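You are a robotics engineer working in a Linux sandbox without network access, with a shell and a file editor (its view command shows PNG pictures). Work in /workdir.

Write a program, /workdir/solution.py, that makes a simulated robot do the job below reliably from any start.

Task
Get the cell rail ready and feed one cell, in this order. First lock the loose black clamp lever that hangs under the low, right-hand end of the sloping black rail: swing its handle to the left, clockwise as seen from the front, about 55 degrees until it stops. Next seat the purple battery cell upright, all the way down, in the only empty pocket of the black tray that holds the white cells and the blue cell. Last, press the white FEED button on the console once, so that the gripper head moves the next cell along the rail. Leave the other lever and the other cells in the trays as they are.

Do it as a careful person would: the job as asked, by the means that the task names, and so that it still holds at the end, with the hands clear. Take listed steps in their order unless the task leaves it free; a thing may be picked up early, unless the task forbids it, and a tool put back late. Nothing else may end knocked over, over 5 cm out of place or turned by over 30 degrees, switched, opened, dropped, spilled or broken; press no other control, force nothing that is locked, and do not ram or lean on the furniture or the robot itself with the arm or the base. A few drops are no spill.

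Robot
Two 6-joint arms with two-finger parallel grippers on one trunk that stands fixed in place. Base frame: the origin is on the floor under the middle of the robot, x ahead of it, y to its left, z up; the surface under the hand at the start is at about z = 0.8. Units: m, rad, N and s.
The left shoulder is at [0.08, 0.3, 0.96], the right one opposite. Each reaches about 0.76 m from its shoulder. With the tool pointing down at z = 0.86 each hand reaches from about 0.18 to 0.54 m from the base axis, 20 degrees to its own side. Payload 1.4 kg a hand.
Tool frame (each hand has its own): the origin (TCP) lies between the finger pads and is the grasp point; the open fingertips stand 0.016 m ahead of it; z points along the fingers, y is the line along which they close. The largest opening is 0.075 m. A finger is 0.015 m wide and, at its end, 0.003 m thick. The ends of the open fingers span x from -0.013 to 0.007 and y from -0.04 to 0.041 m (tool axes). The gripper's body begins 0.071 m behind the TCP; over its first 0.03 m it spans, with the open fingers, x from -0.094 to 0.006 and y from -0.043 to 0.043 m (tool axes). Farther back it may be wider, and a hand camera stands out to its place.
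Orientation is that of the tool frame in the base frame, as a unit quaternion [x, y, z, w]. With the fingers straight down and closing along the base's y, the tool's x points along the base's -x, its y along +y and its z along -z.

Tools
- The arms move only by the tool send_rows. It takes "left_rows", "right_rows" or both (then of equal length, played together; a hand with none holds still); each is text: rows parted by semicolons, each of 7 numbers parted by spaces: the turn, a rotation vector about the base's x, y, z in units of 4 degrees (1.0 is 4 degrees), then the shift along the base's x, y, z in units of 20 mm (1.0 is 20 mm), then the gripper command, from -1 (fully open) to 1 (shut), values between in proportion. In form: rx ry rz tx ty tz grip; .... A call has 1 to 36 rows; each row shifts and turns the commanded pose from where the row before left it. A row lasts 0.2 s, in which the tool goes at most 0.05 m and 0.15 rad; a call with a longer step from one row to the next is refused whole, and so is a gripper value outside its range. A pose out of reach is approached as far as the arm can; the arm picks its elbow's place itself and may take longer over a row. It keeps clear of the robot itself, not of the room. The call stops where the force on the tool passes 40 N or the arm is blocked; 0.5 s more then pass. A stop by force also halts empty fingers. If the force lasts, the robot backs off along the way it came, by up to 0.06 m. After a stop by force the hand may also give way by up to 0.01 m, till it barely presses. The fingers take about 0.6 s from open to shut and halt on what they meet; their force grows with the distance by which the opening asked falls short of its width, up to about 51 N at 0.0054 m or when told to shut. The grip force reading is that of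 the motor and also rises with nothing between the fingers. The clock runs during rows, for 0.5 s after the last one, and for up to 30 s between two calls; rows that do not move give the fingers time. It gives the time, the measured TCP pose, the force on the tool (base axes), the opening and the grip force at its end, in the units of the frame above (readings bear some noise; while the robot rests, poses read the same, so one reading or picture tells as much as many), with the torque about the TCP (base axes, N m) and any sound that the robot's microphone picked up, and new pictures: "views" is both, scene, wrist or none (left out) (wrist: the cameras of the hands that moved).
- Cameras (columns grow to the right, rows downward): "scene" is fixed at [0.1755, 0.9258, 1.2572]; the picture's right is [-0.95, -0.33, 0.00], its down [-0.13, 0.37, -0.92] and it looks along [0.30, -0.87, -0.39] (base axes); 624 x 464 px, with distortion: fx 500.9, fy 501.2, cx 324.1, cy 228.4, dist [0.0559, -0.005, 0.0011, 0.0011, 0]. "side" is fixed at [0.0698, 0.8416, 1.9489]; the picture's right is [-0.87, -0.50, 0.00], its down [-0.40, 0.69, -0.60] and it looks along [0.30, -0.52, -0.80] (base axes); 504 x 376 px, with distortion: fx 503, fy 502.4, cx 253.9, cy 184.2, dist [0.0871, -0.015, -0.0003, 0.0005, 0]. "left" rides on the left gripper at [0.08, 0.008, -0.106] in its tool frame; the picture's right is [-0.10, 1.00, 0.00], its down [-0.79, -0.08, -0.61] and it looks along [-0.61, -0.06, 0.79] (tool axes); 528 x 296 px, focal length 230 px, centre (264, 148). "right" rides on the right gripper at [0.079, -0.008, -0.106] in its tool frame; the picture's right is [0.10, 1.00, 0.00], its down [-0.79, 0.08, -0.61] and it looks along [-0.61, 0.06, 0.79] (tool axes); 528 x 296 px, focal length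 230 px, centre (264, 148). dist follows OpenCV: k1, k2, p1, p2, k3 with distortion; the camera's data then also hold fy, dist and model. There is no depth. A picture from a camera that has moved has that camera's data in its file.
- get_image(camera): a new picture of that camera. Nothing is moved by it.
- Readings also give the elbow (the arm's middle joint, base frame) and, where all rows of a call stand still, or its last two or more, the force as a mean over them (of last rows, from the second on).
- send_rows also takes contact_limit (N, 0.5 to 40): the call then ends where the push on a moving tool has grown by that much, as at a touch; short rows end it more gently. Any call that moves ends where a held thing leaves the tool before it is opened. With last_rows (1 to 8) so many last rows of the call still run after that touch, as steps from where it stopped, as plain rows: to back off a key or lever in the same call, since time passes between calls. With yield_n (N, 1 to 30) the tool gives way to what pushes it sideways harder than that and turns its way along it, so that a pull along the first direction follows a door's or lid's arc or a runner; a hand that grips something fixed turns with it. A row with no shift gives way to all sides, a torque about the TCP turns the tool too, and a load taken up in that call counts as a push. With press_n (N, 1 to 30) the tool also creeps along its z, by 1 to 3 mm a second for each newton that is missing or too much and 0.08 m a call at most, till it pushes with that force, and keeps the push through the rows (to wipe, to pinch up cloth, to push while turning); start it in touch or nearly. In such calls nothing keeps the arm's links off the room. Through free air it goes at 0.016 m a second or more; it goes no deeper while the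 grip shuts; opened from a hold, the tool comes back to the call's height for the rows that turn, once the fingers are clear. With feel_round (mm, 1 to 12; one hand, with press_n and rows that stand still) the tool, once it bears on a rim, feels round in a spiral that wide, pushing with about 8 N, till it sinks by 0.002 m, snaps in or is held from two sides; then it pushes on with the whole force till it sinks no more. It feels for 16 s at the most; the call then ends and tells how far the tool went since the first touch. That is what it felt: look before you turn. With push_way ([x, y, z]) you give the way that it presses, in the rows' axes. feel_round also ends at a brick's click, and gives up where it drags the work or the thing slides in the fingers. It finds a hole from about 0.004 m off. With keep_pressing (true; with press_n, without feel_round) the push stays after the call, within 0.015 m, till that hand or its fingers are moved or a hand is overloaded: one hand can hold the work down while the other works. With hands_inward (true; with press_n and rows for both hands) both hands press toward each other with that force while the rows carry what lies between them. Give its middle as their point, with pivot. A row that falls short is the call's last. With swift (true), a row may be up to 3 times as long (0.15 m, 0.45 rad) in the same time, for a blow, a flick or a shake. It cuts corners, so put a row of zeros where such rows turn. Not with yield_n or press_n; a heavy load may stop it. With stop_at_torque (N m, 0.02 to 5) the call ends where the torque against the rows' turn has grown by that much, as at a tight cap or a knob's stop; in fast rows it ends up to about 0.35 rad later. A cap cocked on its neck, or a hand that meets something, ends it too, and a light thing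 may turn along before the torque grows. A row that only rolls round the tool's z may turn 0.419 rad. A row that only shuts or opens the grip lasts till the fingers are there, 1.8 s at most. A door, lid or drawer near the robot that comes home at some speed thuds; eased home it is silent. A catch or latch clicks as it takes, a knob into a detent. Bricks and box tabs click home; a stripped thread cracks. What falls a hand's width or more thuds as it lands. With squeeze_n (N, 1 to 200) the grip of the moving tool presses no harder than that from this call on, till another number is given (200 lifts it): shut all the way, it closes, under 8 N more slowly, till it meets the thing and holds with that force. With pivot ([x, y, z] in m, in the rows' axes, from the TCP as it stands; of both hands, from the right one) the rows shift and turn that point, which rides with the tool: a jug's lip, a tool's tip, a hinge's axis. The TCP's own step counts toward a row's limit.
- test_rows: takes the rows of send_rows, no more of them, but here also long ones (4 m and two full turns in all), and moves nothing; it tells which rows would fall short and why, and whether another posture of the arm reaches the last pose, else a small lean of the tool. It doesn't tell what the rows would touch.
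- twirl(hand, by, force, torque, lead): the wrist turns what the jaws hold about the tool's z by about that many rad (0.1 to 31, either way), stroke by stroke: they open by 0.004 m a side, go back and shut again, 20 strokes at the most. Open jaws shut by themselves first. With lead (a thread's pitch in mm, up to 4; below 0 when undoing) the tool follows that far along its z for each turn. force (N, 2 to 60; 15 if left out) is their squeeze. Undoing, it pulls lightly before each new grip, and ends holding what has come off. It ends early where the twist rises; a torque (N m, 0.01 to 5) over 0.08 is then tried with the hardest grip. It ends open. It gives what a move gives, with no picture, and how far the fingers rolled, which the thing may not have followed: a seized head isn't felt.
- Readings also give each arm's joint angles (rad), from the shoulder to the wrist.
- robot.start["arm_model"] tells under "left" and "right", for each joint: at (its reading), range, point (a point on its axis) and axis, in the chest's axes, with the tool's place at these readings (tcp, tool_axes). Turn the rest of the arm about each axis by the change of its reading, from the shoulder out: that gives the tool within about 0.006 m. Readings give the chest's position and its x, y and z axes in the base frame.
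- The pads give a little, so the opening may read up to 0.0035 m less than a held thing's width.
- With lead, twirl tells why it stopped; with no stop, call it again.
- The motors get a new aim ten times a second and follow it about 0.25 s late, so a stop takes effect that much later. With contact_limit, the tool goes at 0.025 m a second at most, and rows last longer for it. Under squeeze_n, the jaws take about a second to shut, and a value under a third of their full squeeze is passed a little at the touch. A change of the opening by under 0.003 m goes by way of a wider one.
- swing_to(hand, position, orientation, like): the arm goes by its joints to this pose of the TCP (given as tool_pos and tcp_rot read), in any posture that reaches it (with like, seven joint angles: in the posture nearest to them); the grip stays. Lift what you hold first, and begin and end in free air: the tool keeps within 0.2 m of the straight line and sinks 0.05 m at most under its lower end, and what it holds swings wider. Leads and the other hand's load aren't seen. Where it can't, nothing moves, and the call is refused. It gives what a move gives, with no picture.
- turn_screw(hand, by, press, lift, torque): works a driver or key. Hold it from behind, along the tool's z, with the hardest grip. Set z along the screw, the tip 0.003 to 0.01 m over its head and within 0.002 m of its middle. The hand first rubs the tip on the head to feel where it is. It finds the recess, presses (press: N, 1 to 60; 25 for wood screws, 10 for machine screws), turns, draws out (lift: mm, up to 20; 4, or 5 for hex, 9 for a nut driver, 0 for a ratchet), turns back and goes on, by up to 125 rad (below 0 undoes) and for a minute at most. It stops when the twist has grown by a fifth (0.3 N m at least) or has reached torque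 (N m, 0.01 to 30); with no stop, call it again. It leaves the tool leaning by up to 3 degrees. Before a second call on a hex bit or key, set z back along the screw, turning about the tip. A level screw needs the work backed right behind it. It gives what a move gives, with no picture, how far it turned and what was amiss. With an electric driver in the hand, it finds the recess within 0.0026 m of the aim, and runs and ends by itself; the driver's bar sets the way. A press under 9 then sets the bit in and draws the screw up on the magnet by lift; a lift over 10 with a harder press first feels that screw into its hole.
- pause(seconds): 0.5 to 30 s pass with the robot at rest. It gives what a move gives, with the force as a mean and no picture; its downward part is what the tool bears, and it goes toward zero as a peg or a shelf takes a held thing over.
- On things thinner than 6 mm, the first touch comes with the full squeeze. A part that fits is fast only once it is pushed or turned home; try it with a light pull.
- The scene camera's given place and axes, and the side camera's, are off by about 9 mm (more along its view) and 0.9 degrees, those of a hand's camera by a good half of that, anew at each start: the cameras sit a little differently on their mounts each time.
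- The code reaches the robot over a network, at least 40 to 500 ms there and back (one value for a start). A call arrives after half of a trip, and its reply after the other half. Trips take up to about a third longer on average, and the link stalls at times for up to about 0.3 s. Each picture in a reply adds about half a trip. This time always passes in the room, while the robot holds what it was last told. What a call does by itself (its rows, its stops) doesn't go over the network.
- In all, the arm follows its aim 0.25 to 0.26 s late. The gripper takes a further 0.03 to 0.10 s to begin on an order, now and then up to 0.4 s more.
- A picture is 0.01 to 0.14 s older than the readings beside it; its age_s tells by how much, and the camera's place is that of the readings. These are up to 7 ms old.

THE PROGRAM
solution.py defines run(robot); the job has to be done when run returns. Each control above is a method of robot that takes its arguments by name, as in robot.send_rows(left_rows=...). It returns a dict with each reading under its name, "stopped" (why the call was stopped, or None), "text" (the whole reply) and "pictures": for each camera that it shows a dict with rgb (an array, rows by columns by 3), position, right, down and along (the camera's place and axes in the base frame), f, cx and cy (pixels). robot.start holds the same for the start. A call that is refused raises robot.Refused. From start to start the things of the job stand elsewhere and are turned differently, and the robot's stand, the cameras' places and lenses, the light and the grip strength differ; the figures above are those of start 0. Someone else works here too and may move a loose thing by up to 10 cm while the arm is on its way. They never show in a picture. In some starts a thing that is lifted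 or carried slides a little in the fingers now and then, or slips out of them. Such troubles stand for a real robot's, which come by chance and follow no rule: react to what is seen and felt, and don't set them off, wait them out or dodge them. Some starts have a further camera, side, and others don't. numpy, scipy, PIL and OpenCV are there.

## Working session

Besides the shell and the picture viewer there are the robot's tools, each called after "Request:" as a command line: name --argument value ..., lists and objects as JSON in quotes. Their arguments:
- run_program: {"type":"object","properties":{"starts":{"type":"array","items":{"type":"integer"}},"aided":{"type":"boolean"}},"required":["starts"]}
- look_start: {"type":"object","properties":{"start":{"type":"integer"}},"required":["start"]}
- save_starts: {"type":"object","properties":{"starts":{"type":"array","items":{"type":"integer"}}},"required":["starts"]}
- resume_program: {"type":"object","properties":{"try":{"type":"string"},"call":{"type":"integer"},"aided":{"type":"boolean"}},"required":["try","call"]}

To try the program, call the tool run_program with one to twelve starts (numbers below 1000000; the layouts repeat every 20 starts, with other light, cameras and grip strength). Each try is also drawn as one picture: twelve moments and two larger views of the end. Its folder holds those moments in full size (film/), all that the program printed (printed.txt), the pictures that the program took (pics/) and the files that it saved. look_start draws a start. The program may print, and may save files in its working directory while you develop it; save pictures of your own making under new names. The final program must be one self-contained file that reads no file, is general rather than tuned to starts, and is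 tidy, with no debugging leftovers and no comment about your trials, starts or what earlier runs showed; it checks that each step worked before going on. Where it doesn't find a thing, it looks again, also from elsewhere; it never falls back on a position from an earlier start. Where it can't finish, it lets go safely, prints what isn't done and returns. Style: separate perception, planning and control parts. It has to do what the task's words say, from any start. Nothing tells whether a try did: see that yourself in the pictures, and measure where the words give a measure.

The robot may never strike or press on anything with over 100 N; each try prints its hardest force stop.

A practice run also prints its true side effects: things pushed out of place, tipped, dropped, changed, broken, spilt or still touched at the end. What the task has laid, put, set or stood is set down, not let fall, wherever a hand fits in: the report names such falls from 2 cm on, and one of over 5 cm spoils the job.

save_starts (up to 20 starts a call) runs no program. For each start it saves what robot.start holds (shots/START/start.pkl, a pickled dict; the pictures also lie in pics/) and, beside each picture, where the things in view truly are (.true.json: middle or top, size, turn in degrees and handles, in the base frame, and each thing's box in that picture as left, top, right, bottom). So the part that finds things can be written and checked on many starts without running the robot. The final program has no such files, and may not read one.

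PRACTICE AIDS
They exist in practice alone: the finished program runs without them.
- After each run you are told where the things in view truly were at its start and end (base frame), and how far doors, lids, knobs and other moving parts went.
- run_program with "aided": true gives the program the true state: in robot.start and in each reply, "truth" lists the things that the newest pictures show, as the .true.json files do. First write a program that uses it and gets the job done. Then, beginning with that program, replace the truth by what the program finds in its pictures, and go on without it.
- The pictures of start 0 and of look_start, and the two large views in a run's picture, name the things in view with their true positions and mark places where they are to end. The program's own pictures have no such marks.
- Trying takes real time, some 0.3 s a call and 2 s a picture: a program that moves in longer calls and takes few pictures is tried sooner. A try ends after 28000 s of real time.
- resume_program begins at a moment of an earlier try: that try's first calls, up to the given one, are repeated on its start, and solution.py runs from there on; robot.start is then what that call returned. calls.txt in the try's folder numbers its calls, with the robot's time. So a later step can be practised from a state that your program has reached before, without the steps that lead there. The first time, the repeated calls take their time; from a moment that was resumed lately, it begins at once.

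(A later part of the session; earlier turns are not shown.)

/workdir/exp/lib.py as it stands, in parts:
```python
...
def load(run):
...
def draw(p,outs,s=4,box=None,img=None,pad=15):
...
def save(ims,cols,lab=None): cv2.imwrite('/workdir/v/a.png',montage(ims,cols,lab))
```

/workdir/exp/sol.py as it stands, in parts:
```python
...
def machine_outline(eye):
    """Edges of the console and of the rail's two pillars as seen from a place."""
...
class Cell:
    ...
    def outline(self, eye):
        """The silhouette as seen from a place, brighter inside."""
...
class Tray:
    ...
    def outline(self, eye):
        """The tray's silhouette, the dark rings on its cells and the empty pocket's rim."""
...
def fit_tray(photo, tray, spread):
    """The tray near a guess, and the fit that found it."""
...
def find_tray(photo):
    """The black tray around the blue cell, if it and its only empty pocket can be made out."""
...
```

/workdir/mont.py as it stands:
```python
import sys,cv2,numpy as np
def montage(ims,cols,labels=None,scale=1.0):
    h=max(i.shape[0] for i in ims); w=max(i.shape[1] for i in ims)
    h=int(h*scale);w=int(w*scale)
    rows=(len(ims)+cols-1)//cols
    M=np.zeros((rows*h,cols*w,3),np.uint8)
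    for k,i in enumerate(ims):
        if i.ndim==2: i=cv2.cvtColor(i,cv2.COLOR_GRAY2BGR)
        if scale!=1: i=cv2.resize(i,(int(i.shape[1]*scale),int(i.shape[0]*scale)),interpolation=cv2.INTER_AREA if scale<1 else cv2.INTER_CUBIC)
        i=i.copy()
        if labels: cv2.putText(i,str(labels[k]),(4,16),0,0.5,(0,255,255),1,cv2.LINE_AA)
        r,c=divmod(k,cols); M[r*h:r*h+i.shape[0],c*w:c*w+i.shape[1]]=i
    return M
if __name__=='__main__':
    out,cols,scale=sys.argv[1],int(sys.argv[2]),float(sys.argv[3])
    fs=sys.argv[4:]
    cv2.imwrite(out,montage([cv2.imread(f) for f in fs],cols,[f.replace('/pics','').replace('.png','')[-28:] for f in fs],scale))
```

```bash
cd /workdir && cut -c1-200 runs/011_start4/out.txt | sed -n 1,200p
```

```text
1 move<sight_console<find_bench 2.6 at [ 357.2 -299.6 1010.1] err [-2.9  0.4 -0.5] [-0.2  0.2 -0.3] lag [-4  8 -8 -3 -6 -7] w 75.1  
2 move<travel<lock_lever 5.6 at [ -82.7 -142.6  229.5] err [-2.7  7.4 -0.5] [ 0.5 -0.2  0. ] lag [-6 -5  4  1 -2 -5] w 35.9  
3 move<lock_lever 8.5 at [  80.  -163.9  198. ] err [-0.   6.1 -2. ] [0.5 0.1 0.5] lag [-1  0 -2  4  4 -1] w 35.9  
4 move<see_lever<lock_lever 10.8 at [ 171.4 -175.2  190.4] err [ 1.4 -0.2  0.4] [-0.1  0.1 -0.2] lag [-1 -4  9 -7 -4  3] w 35.9  
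5 move<swing_lever<lock_lever 14.3 at [ 244.4 -225.2  158.1] err [ 0.6 -3.  -2.9] [ 0.1  0.7 -0.4] lag [ 4  0 -3 -2  1 -4] w 35.9  
6 move<swing_lever<lock_lever 16.4 at [ 279.  -221.7  163.4] err [0.2 0.5 2.4] [-0.1 -0.4  0.1] lag [-1  2 -1  7  0  2] w 35.9  
7 grip<swing_lever<lock_lever 17.9 at [ 279.2 -221.5  162.3] err [0.4 0.7 1.3] [ 0.  -0.2  0.4] lag [ 1  0  0  0  8 -1] w 12.9  
8 turn_to_stop<swing_lever<lock_lever 22.9 at [ 279.2 -180.2  154.3] err [ 0.4 -2.   2.3] [-0.3 -0.5 -0.5] lag [ 0  2 -3  8 -9 35] w 12.9  
9 turn_to_stop<swing_lever<lock_lever 24.4 at [ 279.2 -180.   154.1] err [ 0.3 -2.4  1.8] [-0.5 -0.  -0.6] lag [  1   2   3  -8 -11  52] w 12.9  
10 turn_to_stop<swing_lever<lock_lever 25.9 at [ 279.2 -179.6  153.4] err [ 0.3 -2.4  1. ] [-0.9 -0.1 -0.5] lag [  0   1   1  -4 -10  65] w 12.9  
11 swing_lever<lock_lever 27.5 at [ 279.2 -179.5  153.7] err [0.  0.1 0.3] [-0.2 -0.2  0.1] lag [ 0  0 -2  4  1  4] w 12.9  
12 grip<swing_lever<lock_lever 29.0 at [ 279.1 -179.3  153.4] err [-0.1  0.3 -0. ] [-0.3 -0.1 -0.1] lag [-1  0 -2  3 -3  4] w 35.9  
13 move<swing_lever<lock_lever 32.5 at [ 244.  -195.1  177.6] err [ 1.  -0.1  2.6] [-0.1 -0.3 -0.1] lag [ 0 -1  8 -1 -2  1] w 35.9  
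14 move<see_lever<lock_lever 34.5 at [ 171.6 -179.9  183. ] err [ 1.6 -4.9 -7. ] [-0.4  0.4 -0.6] lag [  3 -15   3  -1  -4   3] w 35.9  
15 move<lock_lever 38.2 at [ -80.8 -151.7  230.2] err [-0.8 -1.7  0.2] [-0.  -0.1 -0.2] lag [ 4  5 -5  1 -1  0] w 35.9  
16 move<travel<look_at 42.0 at [-96.3  97.  208.8] err [-2.8  1.3 -0.5] [ 0.2 -0.   0.2] lag [ -5  21 -44  28   2  -1] w 0.0  
17 move<travel<look_at 46.2 at [-16.8 -18.1 227.9] err [-2.9  0.8 -3.2] [-0.4  0.6  0.9] lag [  0   3 -14   2   3   8] w 0.0  
18 move<travel<look_at 50.8 at [-233.7  -86.8  200.1] err [-1.  -1.2  2.5] [ 0.4 -0.3 -0.1] lag [ 2  9  0 -6  4  5] w 74.7  
grasp [-247.7   24.    34. ] lean 19.999999999999996 yaw 50.96517776548169 0.05234970610820044
19 move<travel<pick_up 54.0 at [-249.5   20.8   89.9] err [-0.6 -1.7 -1.5] [-0.6  0.2  0.2] lag [ 0 -3  3 -7 -1  2] w 59.6  
seen [-246.3   23.7   34.6] [(46, 48, 0.93), (29, 48, 0.7)]
20 move<pick_up<seat_cell 56.3 at [-248.7   22.7   51.7] err [-1.3  0.4 -0.2] [0.2 0.2 0.3] lag [ 0  1 -3  1  4 -1] w 59.6  
seen [-245.8   23.6   35.2] [(44, 48, 0.88), (18, 48, 0.53)]
21 move<pick_up<seat_cell 58.3 at [-247.7   22.    51.8] err [-0.8 -0.2 -0.7] [-0.1  0.2 -0. ] lag [ 0 -3  2 -4  1 -1] w 59.6  
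seen [-245.9   23.1   35.3] [(47, 48, 0.9), (20, 48, 0.44)]
22 grip<pick_up<seat_cell 60.3 at [-247.5   22.    51.8] err [-0.6 -0.2 -0.7] [-0.1  0.2 -0.1] lag [ 0 -1  1 -2  0 -3] w 20.4  
hold [15.4  0.1 49.2] 19.7 [(27, 27, 0.5), (27, 27, 0.5), (29, 31, 1.6)] foot [-246.3   23.8    0.3] true-err [1.7 0.7 0.3] tilt 0 vs 0.1
23 move<pick_up<seat_cell 62.3 at [-247.1   22.3   71.3] err [ 0.4  0.3 -0.5] [-0.1  0.1 -0.2] lag [ 1 -3  3 -1 -2 -1] w 20.4  
hold [15.3  0.1 49.3] 19.6 [(27, 27, 0.4), (25, 27, 0.4), (28, 31, 1.8)] foot [-245.9   24.1   19.7] true-err [ 1.1  2.1 -0.3] tilt 1 vs 0.1
24 move<travel<deliver 66.7 at [-37.5  82.1  90.7] err [-2.5  0.6 -3.9] [-0.3  0.3  0.2] lag [-2 -2 -9  2  1  2] w 20.4  
hold [16.   0.1 49. ] 19.9 [(24, 27, 1.3), (24, 27, 1.4), (25, 31, 2.3)] foot [-36.8  82.9  39.2] true-err [ 0.5  1.2 -0.8] tilt 1 vs 0.7
tray [-33.1  82.5   3. ] miss [ 3.7 -0.4 -7.2]
25 move<hover<deliver 68.9 at [-36.7  81.3  82.4] err [-2.4 -0.  -1.1] [-0.1  0.3  0.2] lag [-2  3 -8 -1  2 -1] w 20.4  
hold [16.2  0.1 48.7] 20.0 [(23, 27, 0.7), (23, 27, 0.6), (22, 31, 2.5)] foot [-36.1  82.2  31.1] true-err [ 0.1  0.3 -0.9] tilt 0 vs 0.5
tray [-33.4  82.4   3. ] miss [2.7 0.3 0.9]
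26 move<hover<deliver 70.9 at [-33.5  81.9  84.5] err [0.9 0.6 1.2] [ 0.1 -0.2  0. ] lag [-1 -1  6 -2 -4  0] w 20.4  
hold [16.4  0.2 48.5] 20.1 [(26, 27, 0.6), (26, 27, 0.6), (23, 31, 2.2)] foot [-32.6  83.   33.3] true-err [ 0.3  1.  -0.7] tilt 0 vs 0.2
tray [-33.   82.4   3. ] miss [-0.4 -0.6 -1.3]
27 enter_pocket<deliver<seat_cell 73.2 at [-33.4  80.6  65.2] err [ 0.1 -1.3 -1. ] [-0.1  0.  -0. ] lag [ 2  0 -6  2  2  2] w 20.4  
hold [16.4  0.2 48.5] 20.1 [(14, 15, 0.3), (16, 19, 1.0), (13, 19, 1.2)] foot [-32.6  81.6  14. ] true-err [ 0.4  0.7 -1. ] tilt 0 vs 0.2
28 lower_and_release<deliver<seat_cell 75.4 at [-33.7  80.5  53.2] err [-0.3 -0.1 -1. ] [0. 0. 0.] lag [-1 13  1 14  1  1] w 20.4  
hold [16.4  0.2 48.5] 20.1 [(8, 9, 0.2), (10, 13, 1.0), (8, 13, 1.1)] foot [-32.9  81.5   2. ] true-err [ 1.   0.5 -1. ] tilt 0 vs 0.1
29 lower_and_release<deliver<seat_cell 77.2 at [-33.5  80.4  53.7] err [ 0.2 -0.1  0.5] [ 0.1 -0.2 -0.2] lag [ 0  4 -7  7 -2 -3] w 20.4  
30 grip<lower_and_release<deliver<seat_cell 78.7 at [-34.1  79.6  51.3] err [-0.4 -0.9 -1.9] [ 0.1 -0.1 -0.1] lag [  1   5 -17  14  -1  -1] w 30.3  
31 move<lower_and_release<deliver 80.9 at [-31.6  80.1  93.5] err [2.5 0.5 2.2] [ 0.3 -0.4 -0.1] lag [ 2 -1 10  0  0  0] w 30.3  
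32 move<travel<look_at 83.5 at [-44.7  55.9 131.4] err [-1.6  0.7 -1.5] [ 0.   0.2 -0.1] lag [-1  2 -5  6  3 -3] w 0.0  
seated (array([-33.1,  81.9,   1. ]), array([-0.4,  0.1, 57. ])) (np.int64(27), np.int64(30))
33 move<travel<press_feed 86.4 at [ -0.9   2.  119.3] err [0.2 2.6 1.9] [ 0.5 -0.3  0.4] lag [-2  2  0  5  3  0] w 0.0  
34 move<press_feed 88.5 at [-1.7  0.5 88. ] err [-0.6  1.   1.7] [ 0.4 -0.3 -0. ] lag [  0  12 -15  12   6  -2] w 0.0  
35 press_feed 90.6 at [-3.1 -2.4 75.1] err [-2.  -1.9 -0.2] [-0.2  0.5 -0.1] lag [ 0 18 10 12 -3 -2] w 0.0  
feed True True
36 move<press_feed 92.9 at [ -1.7  -1.  115.2] err [-0.6 -0.4 -2.1] [-0.3  0.1 -0. ] lag [-1 -1 -6  4 -4  0] w 0.0  
37 move<travel<withdraw 97.1 at [-179.4 -222.2  189.2] err [-0.3 -1.1  2. ] [ 0.1 -0.1 -0.1] lag [ 5  1 10 -7  3  4] w 0.0  
```

```bash
cd /workdir && python3 - <<'P'
import json,glob
for k in list(range(40)):
    T={}
    for f in glob.glob(f'shots/{k}/pics/*.true.json'):
        t=json.load(open(f)); t=t if isinstance(t,list) else t['things']
        for x in t: T[x['name']]=x
    p=T.get('purple returned cell'); f=T.get('white feed button'); q=T.get('black infeed tray pocket eight')
    print(k, f and f['centre'], p and {a:b for a,b in p.items() if a not in('name','box','size','box_px')}, q and {a:b for a,b in q.items() if a in('top','yaw','turn')})
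P
```

```text
0 [0.517, 0.421, 0.857] {'centre': [0.336, 0.317, 0.835], 'yaw': -24.0, 'tilt': 0, 'foot_top_z': [0.8, 0.87]} {'top': [0.432, 0.503, 0.803], 'yaw': -90.0}
1 [0.517, -0.079, 0.857] {'centre': [0.287, -0.221, 0.835], 'yaw': 16.0, 'tilt': 0, 'foot_top_z': [0.8, 0.87]} {'top': [0.473, 0.003, 0.803], 'yaw': -90.0}
2 [0.517, -0.079, 0.857] {'centre': [0.427, -0.203, 0.835], 'yaw': -129.0, 'tilt': 0, 'foot_top_z': [0.8, 0.87]} {'top': [0.592, 0.003, 0.803], 'yaw': -90.0}
3 [0.517, -0.179, 0.857] {'centre': [0.294, -0.104, 0.835], 'yaw': -63.0, 'tilt': 0, 'foot_top_z': [0.8, 0.87]} {'top': [0.499, -0.097, 0.803], 'yaw': -90.0}
4 [0.517, -0.079, 0.857] {'centre': [0.27, -0.057, 0.835], 'yaw': 29.0, 'tilt': 0, 'foot_top_z': [0.8, 0.87]} {'top': [0.484, 0.003, 0.803], 'yaw': -90.0}
5 [0.517, -0.179, 0.857] {'centre': [0.373, -0.306, 0.835], 'yaw': 26.0, 'tilt': 0, 'foot_top_z': [0.8, 0.87]} {'top': [0.62, -0.097, 0.803], 'yaw': -90.0}
6 [0.517, -0.179, 0.857] {'centre': [0.283, -0.15, 0.835], 'yaw': 0.0, 'tilt': 0, 'foot_top_z': [0.8, 0.87]} {'top': [0.413, -0.097, 0.803], 'yaw': -90.0}
7 [0.517, -0.179, 0.857] {'centre': [0.349, -0.24, 0.835], 'yaw': 43.0, 'tilt': 0, 'foot_top_z': [0.8, 0.87]} {'top': [0.595, -0.097, 0.803], 'yaw': -90.0}
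8 [0.517, -0.179, 0.857] {'centre': [0.315, -0.229, 0.835], 'yaw': -104.0, 'tilt': 0, 'foot_top_z': [0.8, 0.87]} {'top': [0.512, -0.097, 0.803], 'yaw': -90.0}
9 [0.517, -0.229, 0.857] {'centre': [0.291, -0.367, 0.835], 'yaw': 63.0, 'tilt': 0, 'foot_top_z': [0.8, 0.87]} {'top': [0.428, -0.147, 0.803], 'yaw': -90.0}
10 [0.517, 0.421, 0.857] {'centre': [0.274, 0.31, 0.835], 'yaw': -148.0, 'tilt': 0, 'foot_top_z': [0.8, 0.87]} {'top': [0.441, 0.503, 0.803], 'yaw': -90.0}
11 [0.517, -0.079, 0.857] {'centre': [0.308, -0.067, 0.835], 'yaw': -111.0, 'tilt': 0, 'foot_top_z': [0.8, 0.87]} {'top': [0.49, 0.003, 0.803], 'yaw': -90.0}
12 [0.517, -0.179, 0.857] {'centre': [0.275, -0.277, 0.811], 'yaw': -65.0, 'tilt': 90, 'foot_top_z': [0.796, 0.825]} {'top': [0.411, -0.097, 0.803], 'yaw': -90.0}
13 [0.517, -0.079, 0.857] {'centre': [0.417, -0.066, 0.835], 'yaw': -25.0, 'tilt': 0, 'foot_top_z': [0.8, 0.87]} {'top': [0.629, 0.003, 0.803], 'yaw': -90.0}
14 [0.517, -0.079, 0.857] {'centre': [0.413, -0.127, 0.835], 'yaw': 23.0, 'tilt': 0, 'foot_top_z': [0.8, 0.87]} {'top': [0.593, 0.003, 0.803], 'yaw': -90.0}
15 [0.517, -0.179, 0.857] {'centre': [0.437, -0.303, 0.835], 'yaw': -134.0, 'tilt': 0, 'foot_top_z': [0.8, 0.87]} {'top': [0.638, -0.097, 0.803], 'yaw': -90.0}
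16 [0.517, -0.179, 0.857] {'centre': [0.353, -0.154, 0.835], 'yaw': -172.0, 'tilt': 0, 'foot_top_z': [0.8, 0.87]} {'top': [0.618, -0.097, 0.803], 'yaw': -90.0}
17 [0.517, -0.079, 0.857] {'centre': [0.242, -0.237, 0.835], 'yaw': 99.0, 'tilt': 0, 'foot_top_z': [0.8, 0.87]} {'top': [0.457, 0.003, 0.803], 'yaw': -90.0}
18 [0.517, 0.421, 0.857] {'centre': [0.394, 0.281, 0.835], 'yaw': 92.0, 'tilt': 0, 'foot_top_z': [0.8, 0.87]} {'top': [0.6, 0.503, 0.803], 'yaw': -90.0}
19 [0.517, -0.079, 0.857] {'centre': [0.292, -0.149, 0.835], 'yaw': -116.0, 'tilt': 0, 'foot_top_z': [0.8, 0.87]} {'top': [0.483, 0.003, 0.803], 'yaw': -90.0}
20 [0.517, 0.421, 0.857] {'centre': [0.336, 0.317, 0.835], 'yaw': -24.0, 'tilt': 0, 'foot_top_z': [0.8, 0.87]} {'top': [0.432, 0.503, 0.803], 'yaw': -90.0}
21 [0.517, -0.079, 0.857] {'centre': [0.287, -0.221, 0.835], 'yaw': 16.0, 'tilt': 0, 'foot_top_z': [0.8, 0.87]} {'top': [0.473, 0.003, 0.803], 'yaw': -90.0}
22 [0.517, -0.079, 0.857] {'centre': [0.427, -0.203, 0.835], 'yaw': -129.0, 'tilt': 0, 'foot_top_z': [0.8, 0.87]} None
23 [0.517, -0.179, 0.857] {'centre': [0.294, -0.104, 0.835], 'yaw': -63.0, 'tilt': 0, 'foot_top_z': [0.8, 0.87]} {'top': [0.499, -0.097, 0.803], 'yaw': -90.0}
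24 [0.517, -0.079, 0.857] {'centre': [0.27, -0.057, 0.835], 'yaw': 29.0, 'tilt': 0, 'foot_top_z': [0.8, 0.87]} {'top': [0.484, 0.003, 0.803], 'yaw': -90.0}
25 [0.517, -0.179, 0.857] {'centre': [0.373, -0.306, 0.835], 'yaw': 26.0, 'tilt': 0, 'foot_top_z': [0.8, 0.87]} {'top': [0.62, -0.097, 0.803], 'yaw': -90.0}
26 [0.517, -0.179, 0.857] {'centre': [0.283, -0.15, 0.835], 'yaw': 0.0, 'tilt': 0, 'foot_top_z': [0.8, 0.87]} {'top': [0.413, -0.097, 0.803], 'yaw': -90.0}
27 [0.517, -0.179, 0.857] {'centre': [0.349, -0.24, 0.835], 'yaw': 43.0, 'tilt': 0, 'foot_top_z': [0.8, 0.87]} {'top': [0.595, -0.097, 0.803], 'yaw': -90.0}
28 [0.517, -0.179, 0.857] {'centre': [0.315, -0.229, 0.835], 'yaw': -104.0, 'tilt': 0, 'foot_top_z': [0.8, 0.87]} {'top': [0.512, -0.097, 0.803], 'yaw': -90.0}
29 [0.517, -0.229, 0.857] {'centre': [0.291, -0.367, 0.835], 'yaw': 63.0, 'tilt': 0, 'foot_top_z': [0.8, 0.87]} {'top': [0.428, -0.147, 0.803], 'yaw': -90.0}
30 [0.517, 0.421, 0.857] {'centre': [0.274, 0.31, 0.835], 'yaw': -148.0, 'tilt': 0, 'foot_top_z': [0.8, 0.87]} {'top': [0.441, 0.503, 0.803], 'yaw': -90.0}
31 [0.517, -0.079, 0.857] {'centre': [0.308, -0.067, 0.835], 'yaw': -111.0, 'tilt': 0, 'foot_top_z': [0.8, 0.87]} {'top': [0.49, 0.003, 0.803], 'yaw': -90.0}
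32 [0.517, -0.179, 0.857] {'centre': [0.275, -0.277, 0.811], 'yaw': -65.0, 'tilt': 90, 'foot_top_z': [0.796, 0.825]} {'top': [0.411, -0.097, 0.803], 'yaw': -90.0}
33 [0.517, -0.079, 0.857] {'centre': [0.417, -0.066, 0.835], 'yaw': -25.0, 'tilt': 0, 'foot_top_z': [0.8, 0.87]} None
34 [0.517, -0.079, 0.857] {'centre': [0.413, -0.127, 0.835], 'yaw': 23.0, 'tilt': 0, 'foot_top_z': [0.8, 0.87]} {'top': [0.593, 0.003, 0.803], 'yaw': -90.0}
35 [0.517, -0.179, 0.857] {'centre': [0.437, -0.303, 0.835], 'yaw': -134.0, 'tilt': 0, 'foot_top_z': [0.8, 0.87]} {'top': [0.638, -0.097, 0.803], 'yaw': -90.0}
36 [0.517, -0.179, 0.857] {'centre': [0.353, -0.154, 0.835], 'yaw': -172.0, 'tilt': 0, 'foot_top_z': [0.8, 0.87]} {'top': [0.618, -0.097, 0.803], 'yaw': -90.0}
37 [0.517, -0.079, 0.857] {'centre': [0.242, -0.237, 0.835], 'yaw': 99.0, 'tilt': 0, 'foot_top_z': [0.8, 0.87]} {'top': [0.457, 0.003, 0.803], 'yaw': -90.0}
38 [0.517, 0.421, 0.857] {'centre': [0.394, 0.281, 0.835], 'yaw': 92.0, 'tilt': 0, 'foot_top_z': [0.8, 0.87]} {'top': [0.6, 0.503, 0.803], 'yaw': -90.0}
39 [0.517, -0.079, 0.857] {'centre': [0.292, -0.149, 0.835], 'yaw': -116.0, 'tilt': 0, 'foot_top_z': [0.8, 0.87]} {'top': [0.483, 0.003, 0.803], 'yaw': -90.0}
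```

```bash
cd /workdir/exp && cat > t11.py <<'P'
from lib import *
P=load('011_start4');ims=[]
for i in (16,17):
    p=P[i];t=find_tray(p);tr,fit,marks=p.dbg
    print(i,t,tr,fit.hits,fit.shown,marks.round(2)*100)
    ims.append(draw(p,[tr.outline(p.eye)],s=2,box=[0,0,528,296]))
save(ims,1)
P
python3 t11.py
```

```text
16 None Tray(place=array([-0.1,  0.1,  0. ]), empty=-1) 33 89 [-23.   9.  10.  27.  -2.  16.  18.  15.]
17 Tray(place=array([-0.1,  0.1,  0. ]), empty=np.int64(4)) Tray(place=array([-0.1,  0.1,  0. ]), empty=-1) 54 82 [46. 41. 36. 25.  2. 27. 29. 24.]
```

View /workdir/v/a.png

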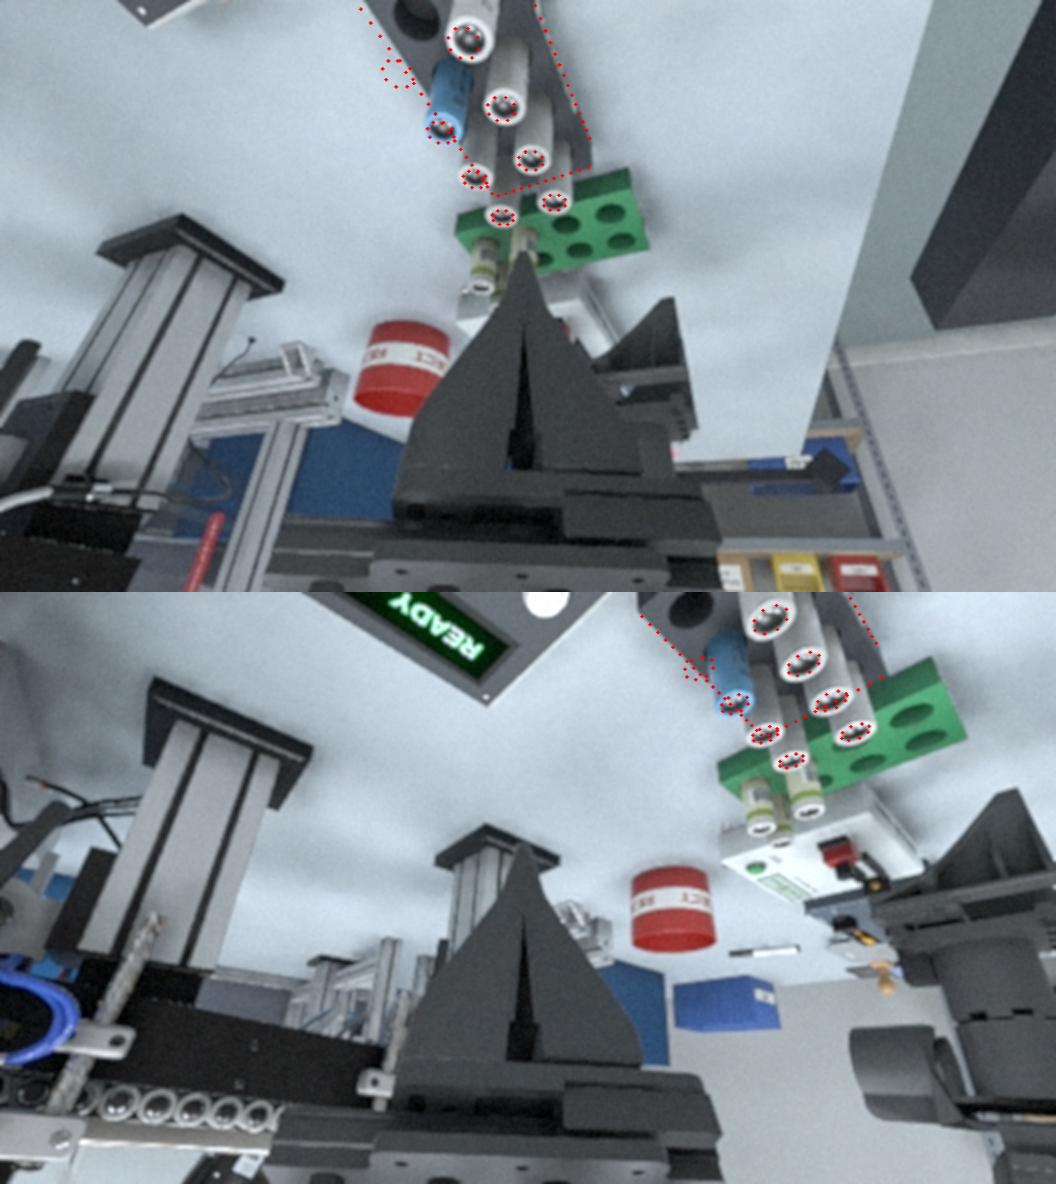

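```bash
cd /workdir/exp && cat > t11.py <<'P'
from lib import *
np.set_printoptions(precision=1,suppress=True,linewidth=200)
P=load('011_start4');ims=[]
for i in (16,):
    p=P[i];t=find_tray(p);tr,fit,marks=p.dbg
    print(i,tr.place*1e3,p.tray.place*1e3,fit.hits,fit.shown,marks.round(2)*100)
    t2,f2=fit_tray(p,p.tray,.008);print(t2.place*1e3,f2.hits,f2.shown)
    ims.append(draw(p,[tr.outline(p.eye),t2.outline(p.eye)],s=7))
    ims.append(draw(p,[machine_outline(p.eye)],s=3,box=[0,0,300,296]))
save(ims,2)
P
python3 t11.py; cat t7.py; python3 t7.py 011_start4 | cut -c1-150
```

```text
16 [-50.5 140.4  28.7] [-52. 139.   0.] 33 89 [-23.   9.  10.  27.  -2.  16.  18.  15.]
[-52.6 139.2   2.4] 70 95
from lib import *
import copy
rng=np.random.default_rng(0)
for run in sys.argv[1:]:
    L=pickle.load(open(f'/workdir/runs/{run}/log.pkl','rb'));I=[i for i,r in enumerate(L) if r.get('cam') is not None];h=L[I[0]]['hand']
    t0=Tracker(Linkage(L[0],h),L[0]);s=''
    for k in range(8,-1,-1):
        t=copy.deepcopy(t0);t.state[9:12]=rng.normal(0,.025,3)*(k>0);ok=t.search(L[I[0]],.8);s+=f' {t.fit.share:.2f}'+'!'*(not ok)
    print(run,s);s=''
    for i in I[:40]:
        if L[i]['hand']!=h: continue
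        p=t.develop(L[i]);ok=t.update(L[i],p);s+=f' {t.fit.hits}/{t.fit.shown}'+'!'*(not ok)
    print('  ',s)
011_start4  0.90 0.87 0.88 0.88 0.88 0.87 0.88 0.89 0.89
    221/249 87/113 23/28 60/67 23/29 57/62 104/116 69/83 54/73 53/64 49/65 72/86 78/97 56/62 52/59 56/60 45/55 40/49 89/96 120/144 117/139 116/130 152
```

View /workdir/v/a.png

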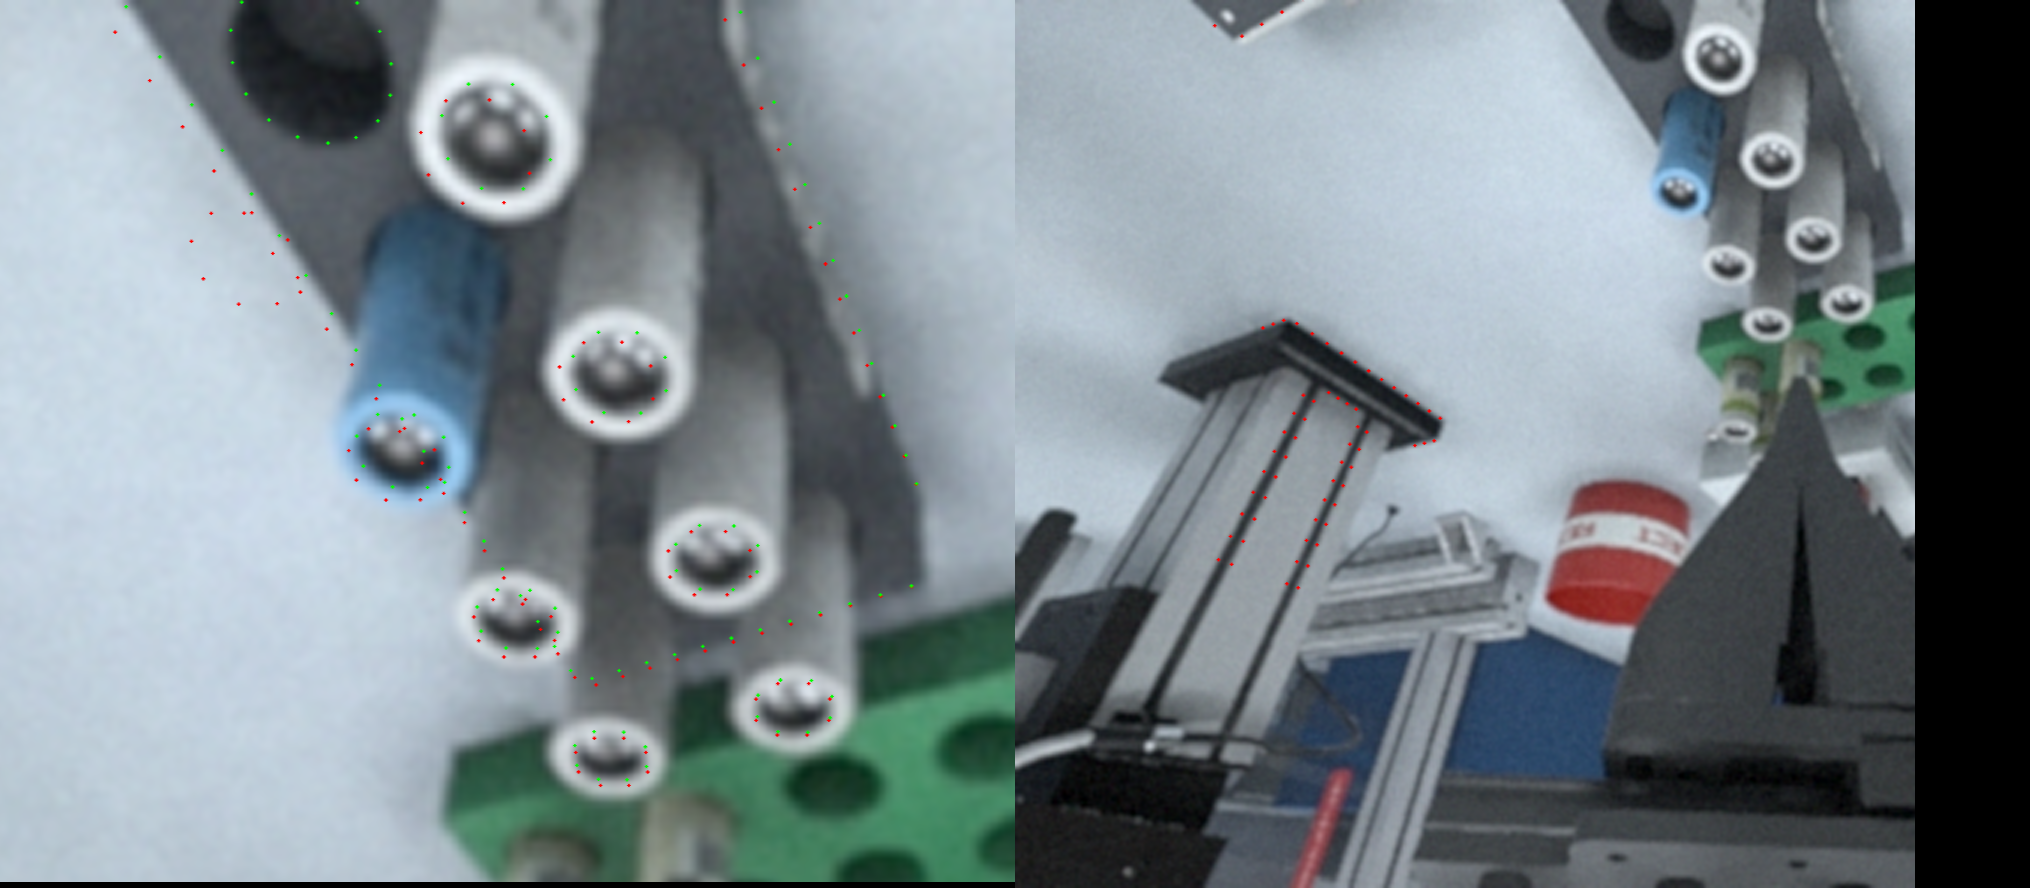

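```bash
cd /workdir && sed -n '16,200p' runs/011_start33/out.txt | sed 's/lag \[[^]]*\]//' | cut -c1-170; python3 - <<'P'
import json,glob
T={}
for k in (0,4,12):
  for f in glob.glob(f'shots/{k}/pics/*.true.json'):
    t=json.load(open(f)); t=t if isinstance(t,list) else t['things']
    for x in t: T[x['name']]=x
print(list(T))
P
```

```text
16 move<travel<look_at 39.3 at [-95.   16.8 230.7] err [-0.3 -0.3  1.5] [-0.2 -0.1 -0.1]  w 0.0  
17 move<travel<look_at 44.2 at [-238.   -91.4  203.3] err [-1.9 -1.6  0.5] [ 0.1 -0.   0.2]  w 75.0  
18 move<travel<look_at 47.4 at [-118.2   -3.6   90.5] err [-0.3 -3.1 -0.1] [-0.3  0.3 -0.3]  w 75.0  
marks [15.  -2.1]
19 move<travel<look_at 51.3 at [-209.6  -54.2  301. ] err [ 0.7 -0.6  3.6] [ 0.4 -0.3 -0.2]  w 75.0  
grasp [-99.8  13.6  34.4] lean 48.00000000000001 yaw 33.15146971878263 0.056529553337075336
20 move<travel<pick_up 56.5 at [-103.2   10.3   94.5] err [-2.2 -2.6 -1.4] [-0.2  0.5  0.2]  w 60.0  
seen [-99.4  13.2  35.8] [(33, 39, 0.95), (18, 48, 0.34)]
21 move<pick_up<seat_cell 58.7 at [-102.5   11.1   56.4] err [-2.  -1.3 -0.9] [-0.1  0.2 -0.1]  w 60.0  
seen [-100.    13.2   36.3] [(40, 48, 0.97), (0, 48, 0.0)]
22 move<pick_up<seat_cell 60.5 at [-99.5  13.2  59.2] err [1.6 0.7 1.4] [ 0.1 -0.4 -0.1]  w 60.0  
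seen [-100.3   13.8   35.9] [(42, 48, 0.97), (2, 48, 0.0)]
23 move<pick_up<seat_cell 62.3 at [-101.7   11.6   56. ] err [-0.3 -1.5 -1.5] [-0.2  0.4 -0.2]  w 60.0  
seen [-100.1   13.6   36.4] [(39, 48, 0.97), (0, 48, 0.0)]
24 move<pick_up<seat_cell 64.1 at [-101.9   11.8   56.2] err [-0.7 -1.  -1.6] [-0.3  0.1  0.1]  w 60.0  
25 grip<pick_up<seat_cell 65.8 at [-100.8   12.    57.7] err [ 0.4 -0.8 -0.2] [-0.1 -0.2  0.1]  w 20.1  
hold [41.2  0.2 38.8] 48.1 [(30, 31, 0.7), (31, 31, 0.3), (31, 31, 0.4)] foot [-99.6  12.8   1.1] true-err [ 0.4 -0.2  1.1] tilt 0 vs 0.0
26 move<pick_up<seat_cell 67.7 at [-102.8   10.4   74.5] err [-2.  -1.6 -3.2] [-0.4  0.5  0.2]  w 20.1  
hold [41.2  0.2 38.9] 48.1 [(30, 31, 0.3), (30, 31, 0.3), (31, 32, 0.2)] foot [-102.    10.8   17.9] true-err [ 0.2 -0.   0.9] tilt 1 vs 0.6
27 move<travel<deliver 72.0 at [108.8  84.1  98.7] err [-1.6  2.  -0.9] [-0.1 -0.   0.4]  w 20.1  
hold [41.2  0.2 38.9] 48.1 [(10, 14, 0.4), (12, 14, 0.4), (12, 16, 0.7)] foot [110.2  84.1  42.1] true-err [1.2 0.1 1.1] tilt 0 vs 0.1
28 move<travel<set_down 77.3 at [-108.6  -51.5   82.4] err [ 2.7 -0.9  0.8] [-0.2  0.4 -0.7]  w 20.1  
hold [41.1  0.1 39.1] 48.0 [(28, 32, 0.5), (27, 31, 0.4), (26, 31, 0.2)] foot [-107.4  -51.    25.7] true-err [0.8 0.1 0.7] tilt 1 vs 0.4
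29 move<set_down<seat_cell 79.1 at [-112.7  -52.4   61.9] err [-1.2 -1.8 -2.8] [-0.3  0.7 -0.5]  w 20.1  
30 lower_and_release<set_down<seat_cell 80.7 at [-113.7  -52.5   57.1] err [-1.  -0.1  0.3] [ 0.1 -0.2  0.1]  w 20.1  
hold [41.2  0.3 39.1] 48.0 [(30, 31, 0.3), (29, 31, 0.3), (30, 31, 0.4)] foot [-112.9  -52.1    0.3] true-err [0.4 1.  0.3] tilt 1 vs 0.5
31 lower_and_release<set_down<seat_cell 82.3 at [-113.4  -52.6   57.5] err [ 0.4 -0.1  0.4] [ 0.2 -0.2  0.1]  w 20.1  
32 grip<lower_and_release<set_down<seat_cell 83.7 at [-113.   -52.7   57.8] err [ 0.8 -0.1  0.7] [ 0.3 -0.4  0.1]  w 60.3  
33 move<lower_and_release<set_down 85.7 at [-110.   -51.5  102.6] err [3.  1.2 4.8] [ 0.6 -1.1  0.1]  w 60.3  
34 move<travel<look_at 89.0 at [-128.4  -54.5  201.1] err [ 0.2 -0.2  0.7] [-0.1 -0.5 -0.1]  w 75.0  
grasp [-112.   -52.7   34. ] lean 48.00000000000001 yaw 26.157325802395984 0.056529553337075336
35 move<travel<pick_up 93.6 at [-112.9  -51.8   95.8] err [0.3 1.5 0.2] [ 0.1 -0.  -0. ]  w 60.0  
seen [-110.5  -52.5   35.7] [(35, 37, 0.96), (15, 28, 0.44)]
36 move<pick_up<seat_cell 95.8 at [-112.5  -53.7   56.7] err [-0.7 -0.6 -0.5] [-0.   0.1 -0.3]  w 60.0  
seen [-110.3  -52.9   35. ] [(47, 48, 0.96), (0, 48, 0.0)]
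37 grip<pick_up<seat_cell 97.6 at [-112.7  -54.2   55.9] err [-1.  -1.2 -1.4] [ 0.2 -0.1 -0.1]  w 20.1  
hold [39.6  0.1 38.7] 48.2 [(26, 31, 0.7), (31, 32, 0.6), (29, 32, 0.2)] foot [-110.7  -53.     0.5] true-err [ 2.4 -0.1  0.5] tilt 0 vs 0.3
38 move<pick_up<seat_cell 99.4 at [-114.1  -54.7   75.8] err [-1.4 -0.4 -0.1] [-0.3  0.5  0. ]  w 20.1  
hold [39.6  0.1 38.6] 48.2 [(31, 32, 0.3), (32, 32, 0.3), (30, 32, 0.5)] foot [-112.6  -53.7   20.5] true-err [ 1.9 -0.7  1.5] tilt 1 vs 0.7
39 move<travel<set_down 101.5 at [-112.4  -51.9   79.9] err [-0.2 -0.9 -0.4] [ 0.   0.4 -0.2]  w 20.1  
hold [39.6  0.1 38.6] 48.2 [(30, 32, 0.2), (31, 32, 0.2), (27, 32, 0.4)] foot [-110.6  -50.9   24.6] true-err [1.7 1.  1.6] tilt 0 vs 0.4
40 move<set_down<deliver 103.3 at [-114.8  -52.7   59.5] err [-2.6 -1.8 -3.9] [-0.3  0.4 -0.3]  w 20.1  
41 lower_and_release<set_down<deliver 104.7 at [-116.   -53.4   55.5] err [-1.2 -0.7  0.2] [ 0.2 -0.2  0. ]  w 20.1  
hold [39.7  0.2 38.7] 48.2 [(31, 32, 0.2), (30, 32, 0.1), (31, 31, 0.3)] foot [-114.   -52.6    0.1] true-err [ 1.2 -0.5  0.1] tilt 1 vs 0.2
42 lower_and_release<set_down<deliver 106.3 at [-115.1  -52.7   56. ] err [0.9 0.7 0.5] [ 0.1 -0.4  0.2]  w 20.1  
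43 grip<lower_and_release<set_down<deliver 107.7 at [-115.1  -52.6   56. ] err [0.9 0.8 0.5] [ 0.  -0.5 -0. ]  w 60.3  
44 move<lower_and_release<set_down 109.7 at [-111.5  -51.4  101.6] err [3.6 1.2 5.6] [ 0.6 -1.2 -0.1]  w 60.3  
45 move<travel<look_at 113.0 at [-127.2  -53.4  201.5] err [1.4 0.9 1. ] [-0.1 -0.4 -0. ]  w 75.0  
grasp [-113.9  -52.    34.3] lean 48.00000000000001 yaw 26.40646263356303 0.056529553337075336
46 move<travel<pick_up 117.3 at [-115.1  -51.6   93.8] err [ 0.1  0.9 -1.9] [ 0.1 -0.1  0.2]  w 60.0  
seen [-112.1  -52.    36.1] [(35, 38, 0.97), (15, 29, 0.46)]
47 move<pick_up<seat_cell 119.5 at [-113.5  -53.7   56.7] err [-0.2 -1.1 -0.9] [-0.   0.2 -0.1]  w 60.0  
seen [-111.8  -52.    35. ] [(44, 48, 0.96), (7, 48, 0.0)]
48 grip<pick_up<seat_cell 121.3 at [-113.5  -53.6   56.7] err [-0.2 -1.1 -0.9] [-0.   0.1 -0.1]  w 20.1  
hold [40.5  0.6 39. ] 48.0 [(31, 31, 1.4), (30, 31, 1.3), (31, 31, 0.6)] foot [-112.2  -52.3    0.5] true-err [2.  0.5 0.5] tilt 0 vs 0.4
49 move<pick_up<seat_cell 123.1 at [-115.7  -55.2   75.5] err [-2.1 -1.6 -1.2] [-0.3  0.5 -0.1]  w 20.1  
hold [40.5  0.5 38.7] 48.1 [(29, 31, 0.7), (30, 31, 0.6), (29, 31, 0.5)] foot [-115.   -54.3   19.5] true-err [ 2.5 -0.3  1.5] tilt 1 vs 1.0
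50 move<travel<deliver 127.8 at [108.1  82.5  97.6] err [-2.   0.5 -1.5] [-0.3 -0.2  0.3]  w 20.1  
hold [40.5  0.5 38.7] 48.1 [(15, 19, 1.1), (17, 19, 0.7), (18, 20, 0.7)] foot [110.1  82.3  41.5] true-err [ 1.9  0.5 -0.5] tilt 0 vs 0.4
tray [111.9  82.1   3. ] miss [ 1.9 -0.2 -9.5]
51 move<hover<deliver 129.8 at [109.1  81.1  82.9] err [-1.1 -0.8 -5.2] [-0.2  0.6  0.1]  w 20.1  
hold [40.5  0.5 38.7] 48.1 [(15, 16, 0.6), (17, 17, 0.7), (17, 18, 0.8)] foot [110.3  81.1  26.8] true-err [ 1.6  0.2 -0.2] tilt 1 vs 0.6
tray [111.4  81.6   3. ] miss [1.1 0.5 5.2]
52 move<hover<deliver 131.9 at [108.7  81.   81.8] err [-1.  -0.4 -6.2] [-0.   0.4 -0. ]  w 20.1  
hold [40.5  0.5 38.7] 48.1 [(15, 16, 0.6), (15, 15, 0.5), (15, 15, 0.4)] foot [110.   81.1  25.8] true-err [ 1.2  0.1 -0.2] tilt 1 vs 0.4
tray [111.6  81.7   3. ] miss [1.6 0.5 6.2]
53 move<hover<deliver 133.9 at [109.4  81.1  87. ] err [-0.5 -0.4 -1.1] [-0.2  0.4  0.1]  w 20.1  
hold [40.5  0.5 38.7] 48.1 [(17, 17, 0.5), (16, 16, 0.5), (15, 16, 0.4)] foot [110.7  81.   30.9] true-err [ 2.   0.2 -0.1] tilt 1 vs 0.5
tray [111.6  81.6   3. ] miss [0.9 0.6 1.1]
54 move<hover<deliver 135.6 at [110.9  81.7  88.5] err [1.1 0.3 0.5] [ 0. -0.  0.]  w 20.1  
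hold [40.5  0.5 38.7] 48.1 [(17, 17, 0.7), (17, 17, 0.6), (16, 17, 0.6)] foot [112.6  81.9  32.5] true-err [ 1.6 -0.1 -0.5] tilt 0 vs 0.0
tray [111.7  81.8   3. ] miss [-0.9 -0.1 -0.5]
55 enter_pocket<deliver<seat_cell 137.7 at [110.3  81.   68.2] err [-0.5 -0.7 -2.8] [0.1 0.1 0.1]  w 20.1  
hold [40.5  0.5 38.7] 48.1 [(10, 11, 0.7), (11, 11, 0.7), (11, 11, 0.6)] foot [112.   81.3  12.2] true-err [ 1.1 -0.7  0.2] tilt 0 vs 0.1
56 lower_and_release<deliver<seat_cell 139.5 at [110.8  82.3  58. ] err [ 0.5  1.2 -1. ] [ 0.2 -0.5 -0.1]  w 20.1  
hold [40.5  0.5 38.7] 48.1 [(4, 4, 0.8), (4, 4, 0.9), (4, 4, 0.6)] foot [112.9  82.8   2. ] true-err [ 0.7  0.6 -1. ] tilt 0 vs 0.5
57 lower_and_release<deliver<seat_cell 141.1 at [111.8  82.4  58.5] err [1.  0.1 0.5] [ 0.1 -0.3 -0.1]  w 20.1  
58 grip<lower_and_release<deliver<seat_cell 142.3 at [112.5  82.9  57.6] err [ 1.7  0.7 -0.4] [ 0.2 -0.6 -0.1]  w 30.3  
59 move<lower_and_release<deliver 144.3 at [114.1  83.1  95.9] err [ 1.7  0.2 -1.8] [ 0.2 -0.4 -0. ]  w 30.3  
60 move<travel<look_at 147.6 at [ 76.7  21.  174. ] err [ 1.3 -0.4  8.8] [ 0.5 -1.3 -0.2]  w 0.0  
seated (array([112.4,  81.4,   2.4]), array([-0.5,  0.1, 57. ])) (np.int64(27), np.int64(30))
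61 move<travel<press_feed 150.3 at [  1.7  -2.3 117.9] err [ 2.8 -1.7  0.5] [ 0.1 -0.3 -0.3]  w 0.0  
62 move<press_feed 152.2 at [ 0.4 -0.2 89.1] err [1.5 0.3 2.8] [ 0.3 -0.7 -0.1]  w 0.0  
63 press_feed 154.1 at [-1.7 -1.1 75.1] err [-0.6 -0.5 -0.2] [-0.2  0.3  0.1]  w 0.0  
feed True True
64 move<press_feed 156.2 at [  0.9  -0.3 120.6] err [2.1 0.2 3.2] [ 0.1 -0.2 -0. ]  w 0.0  
65 move<travel<withdraw 160.2 at [-193.9 -225.4  190.5] err [-0.3 -0.3  0.7] [-0.1 -0.1  0.1]  w 0.0  
['right black clamp lever', 'purple returned cell', 'black infeed tray pocket eight', 'white feed button', 'green cycle button', 'black reset button', 'yellow label button', 'blue push button', 'red emergency stop', 'red air valve', 'black pressure knob', 'red main switch', 'sponge', 'new cell', 'blue returned cell', 'red tester probe', 'green finished tray', 'labelled cell', 'tester contact pin', 'orange charge button']
```

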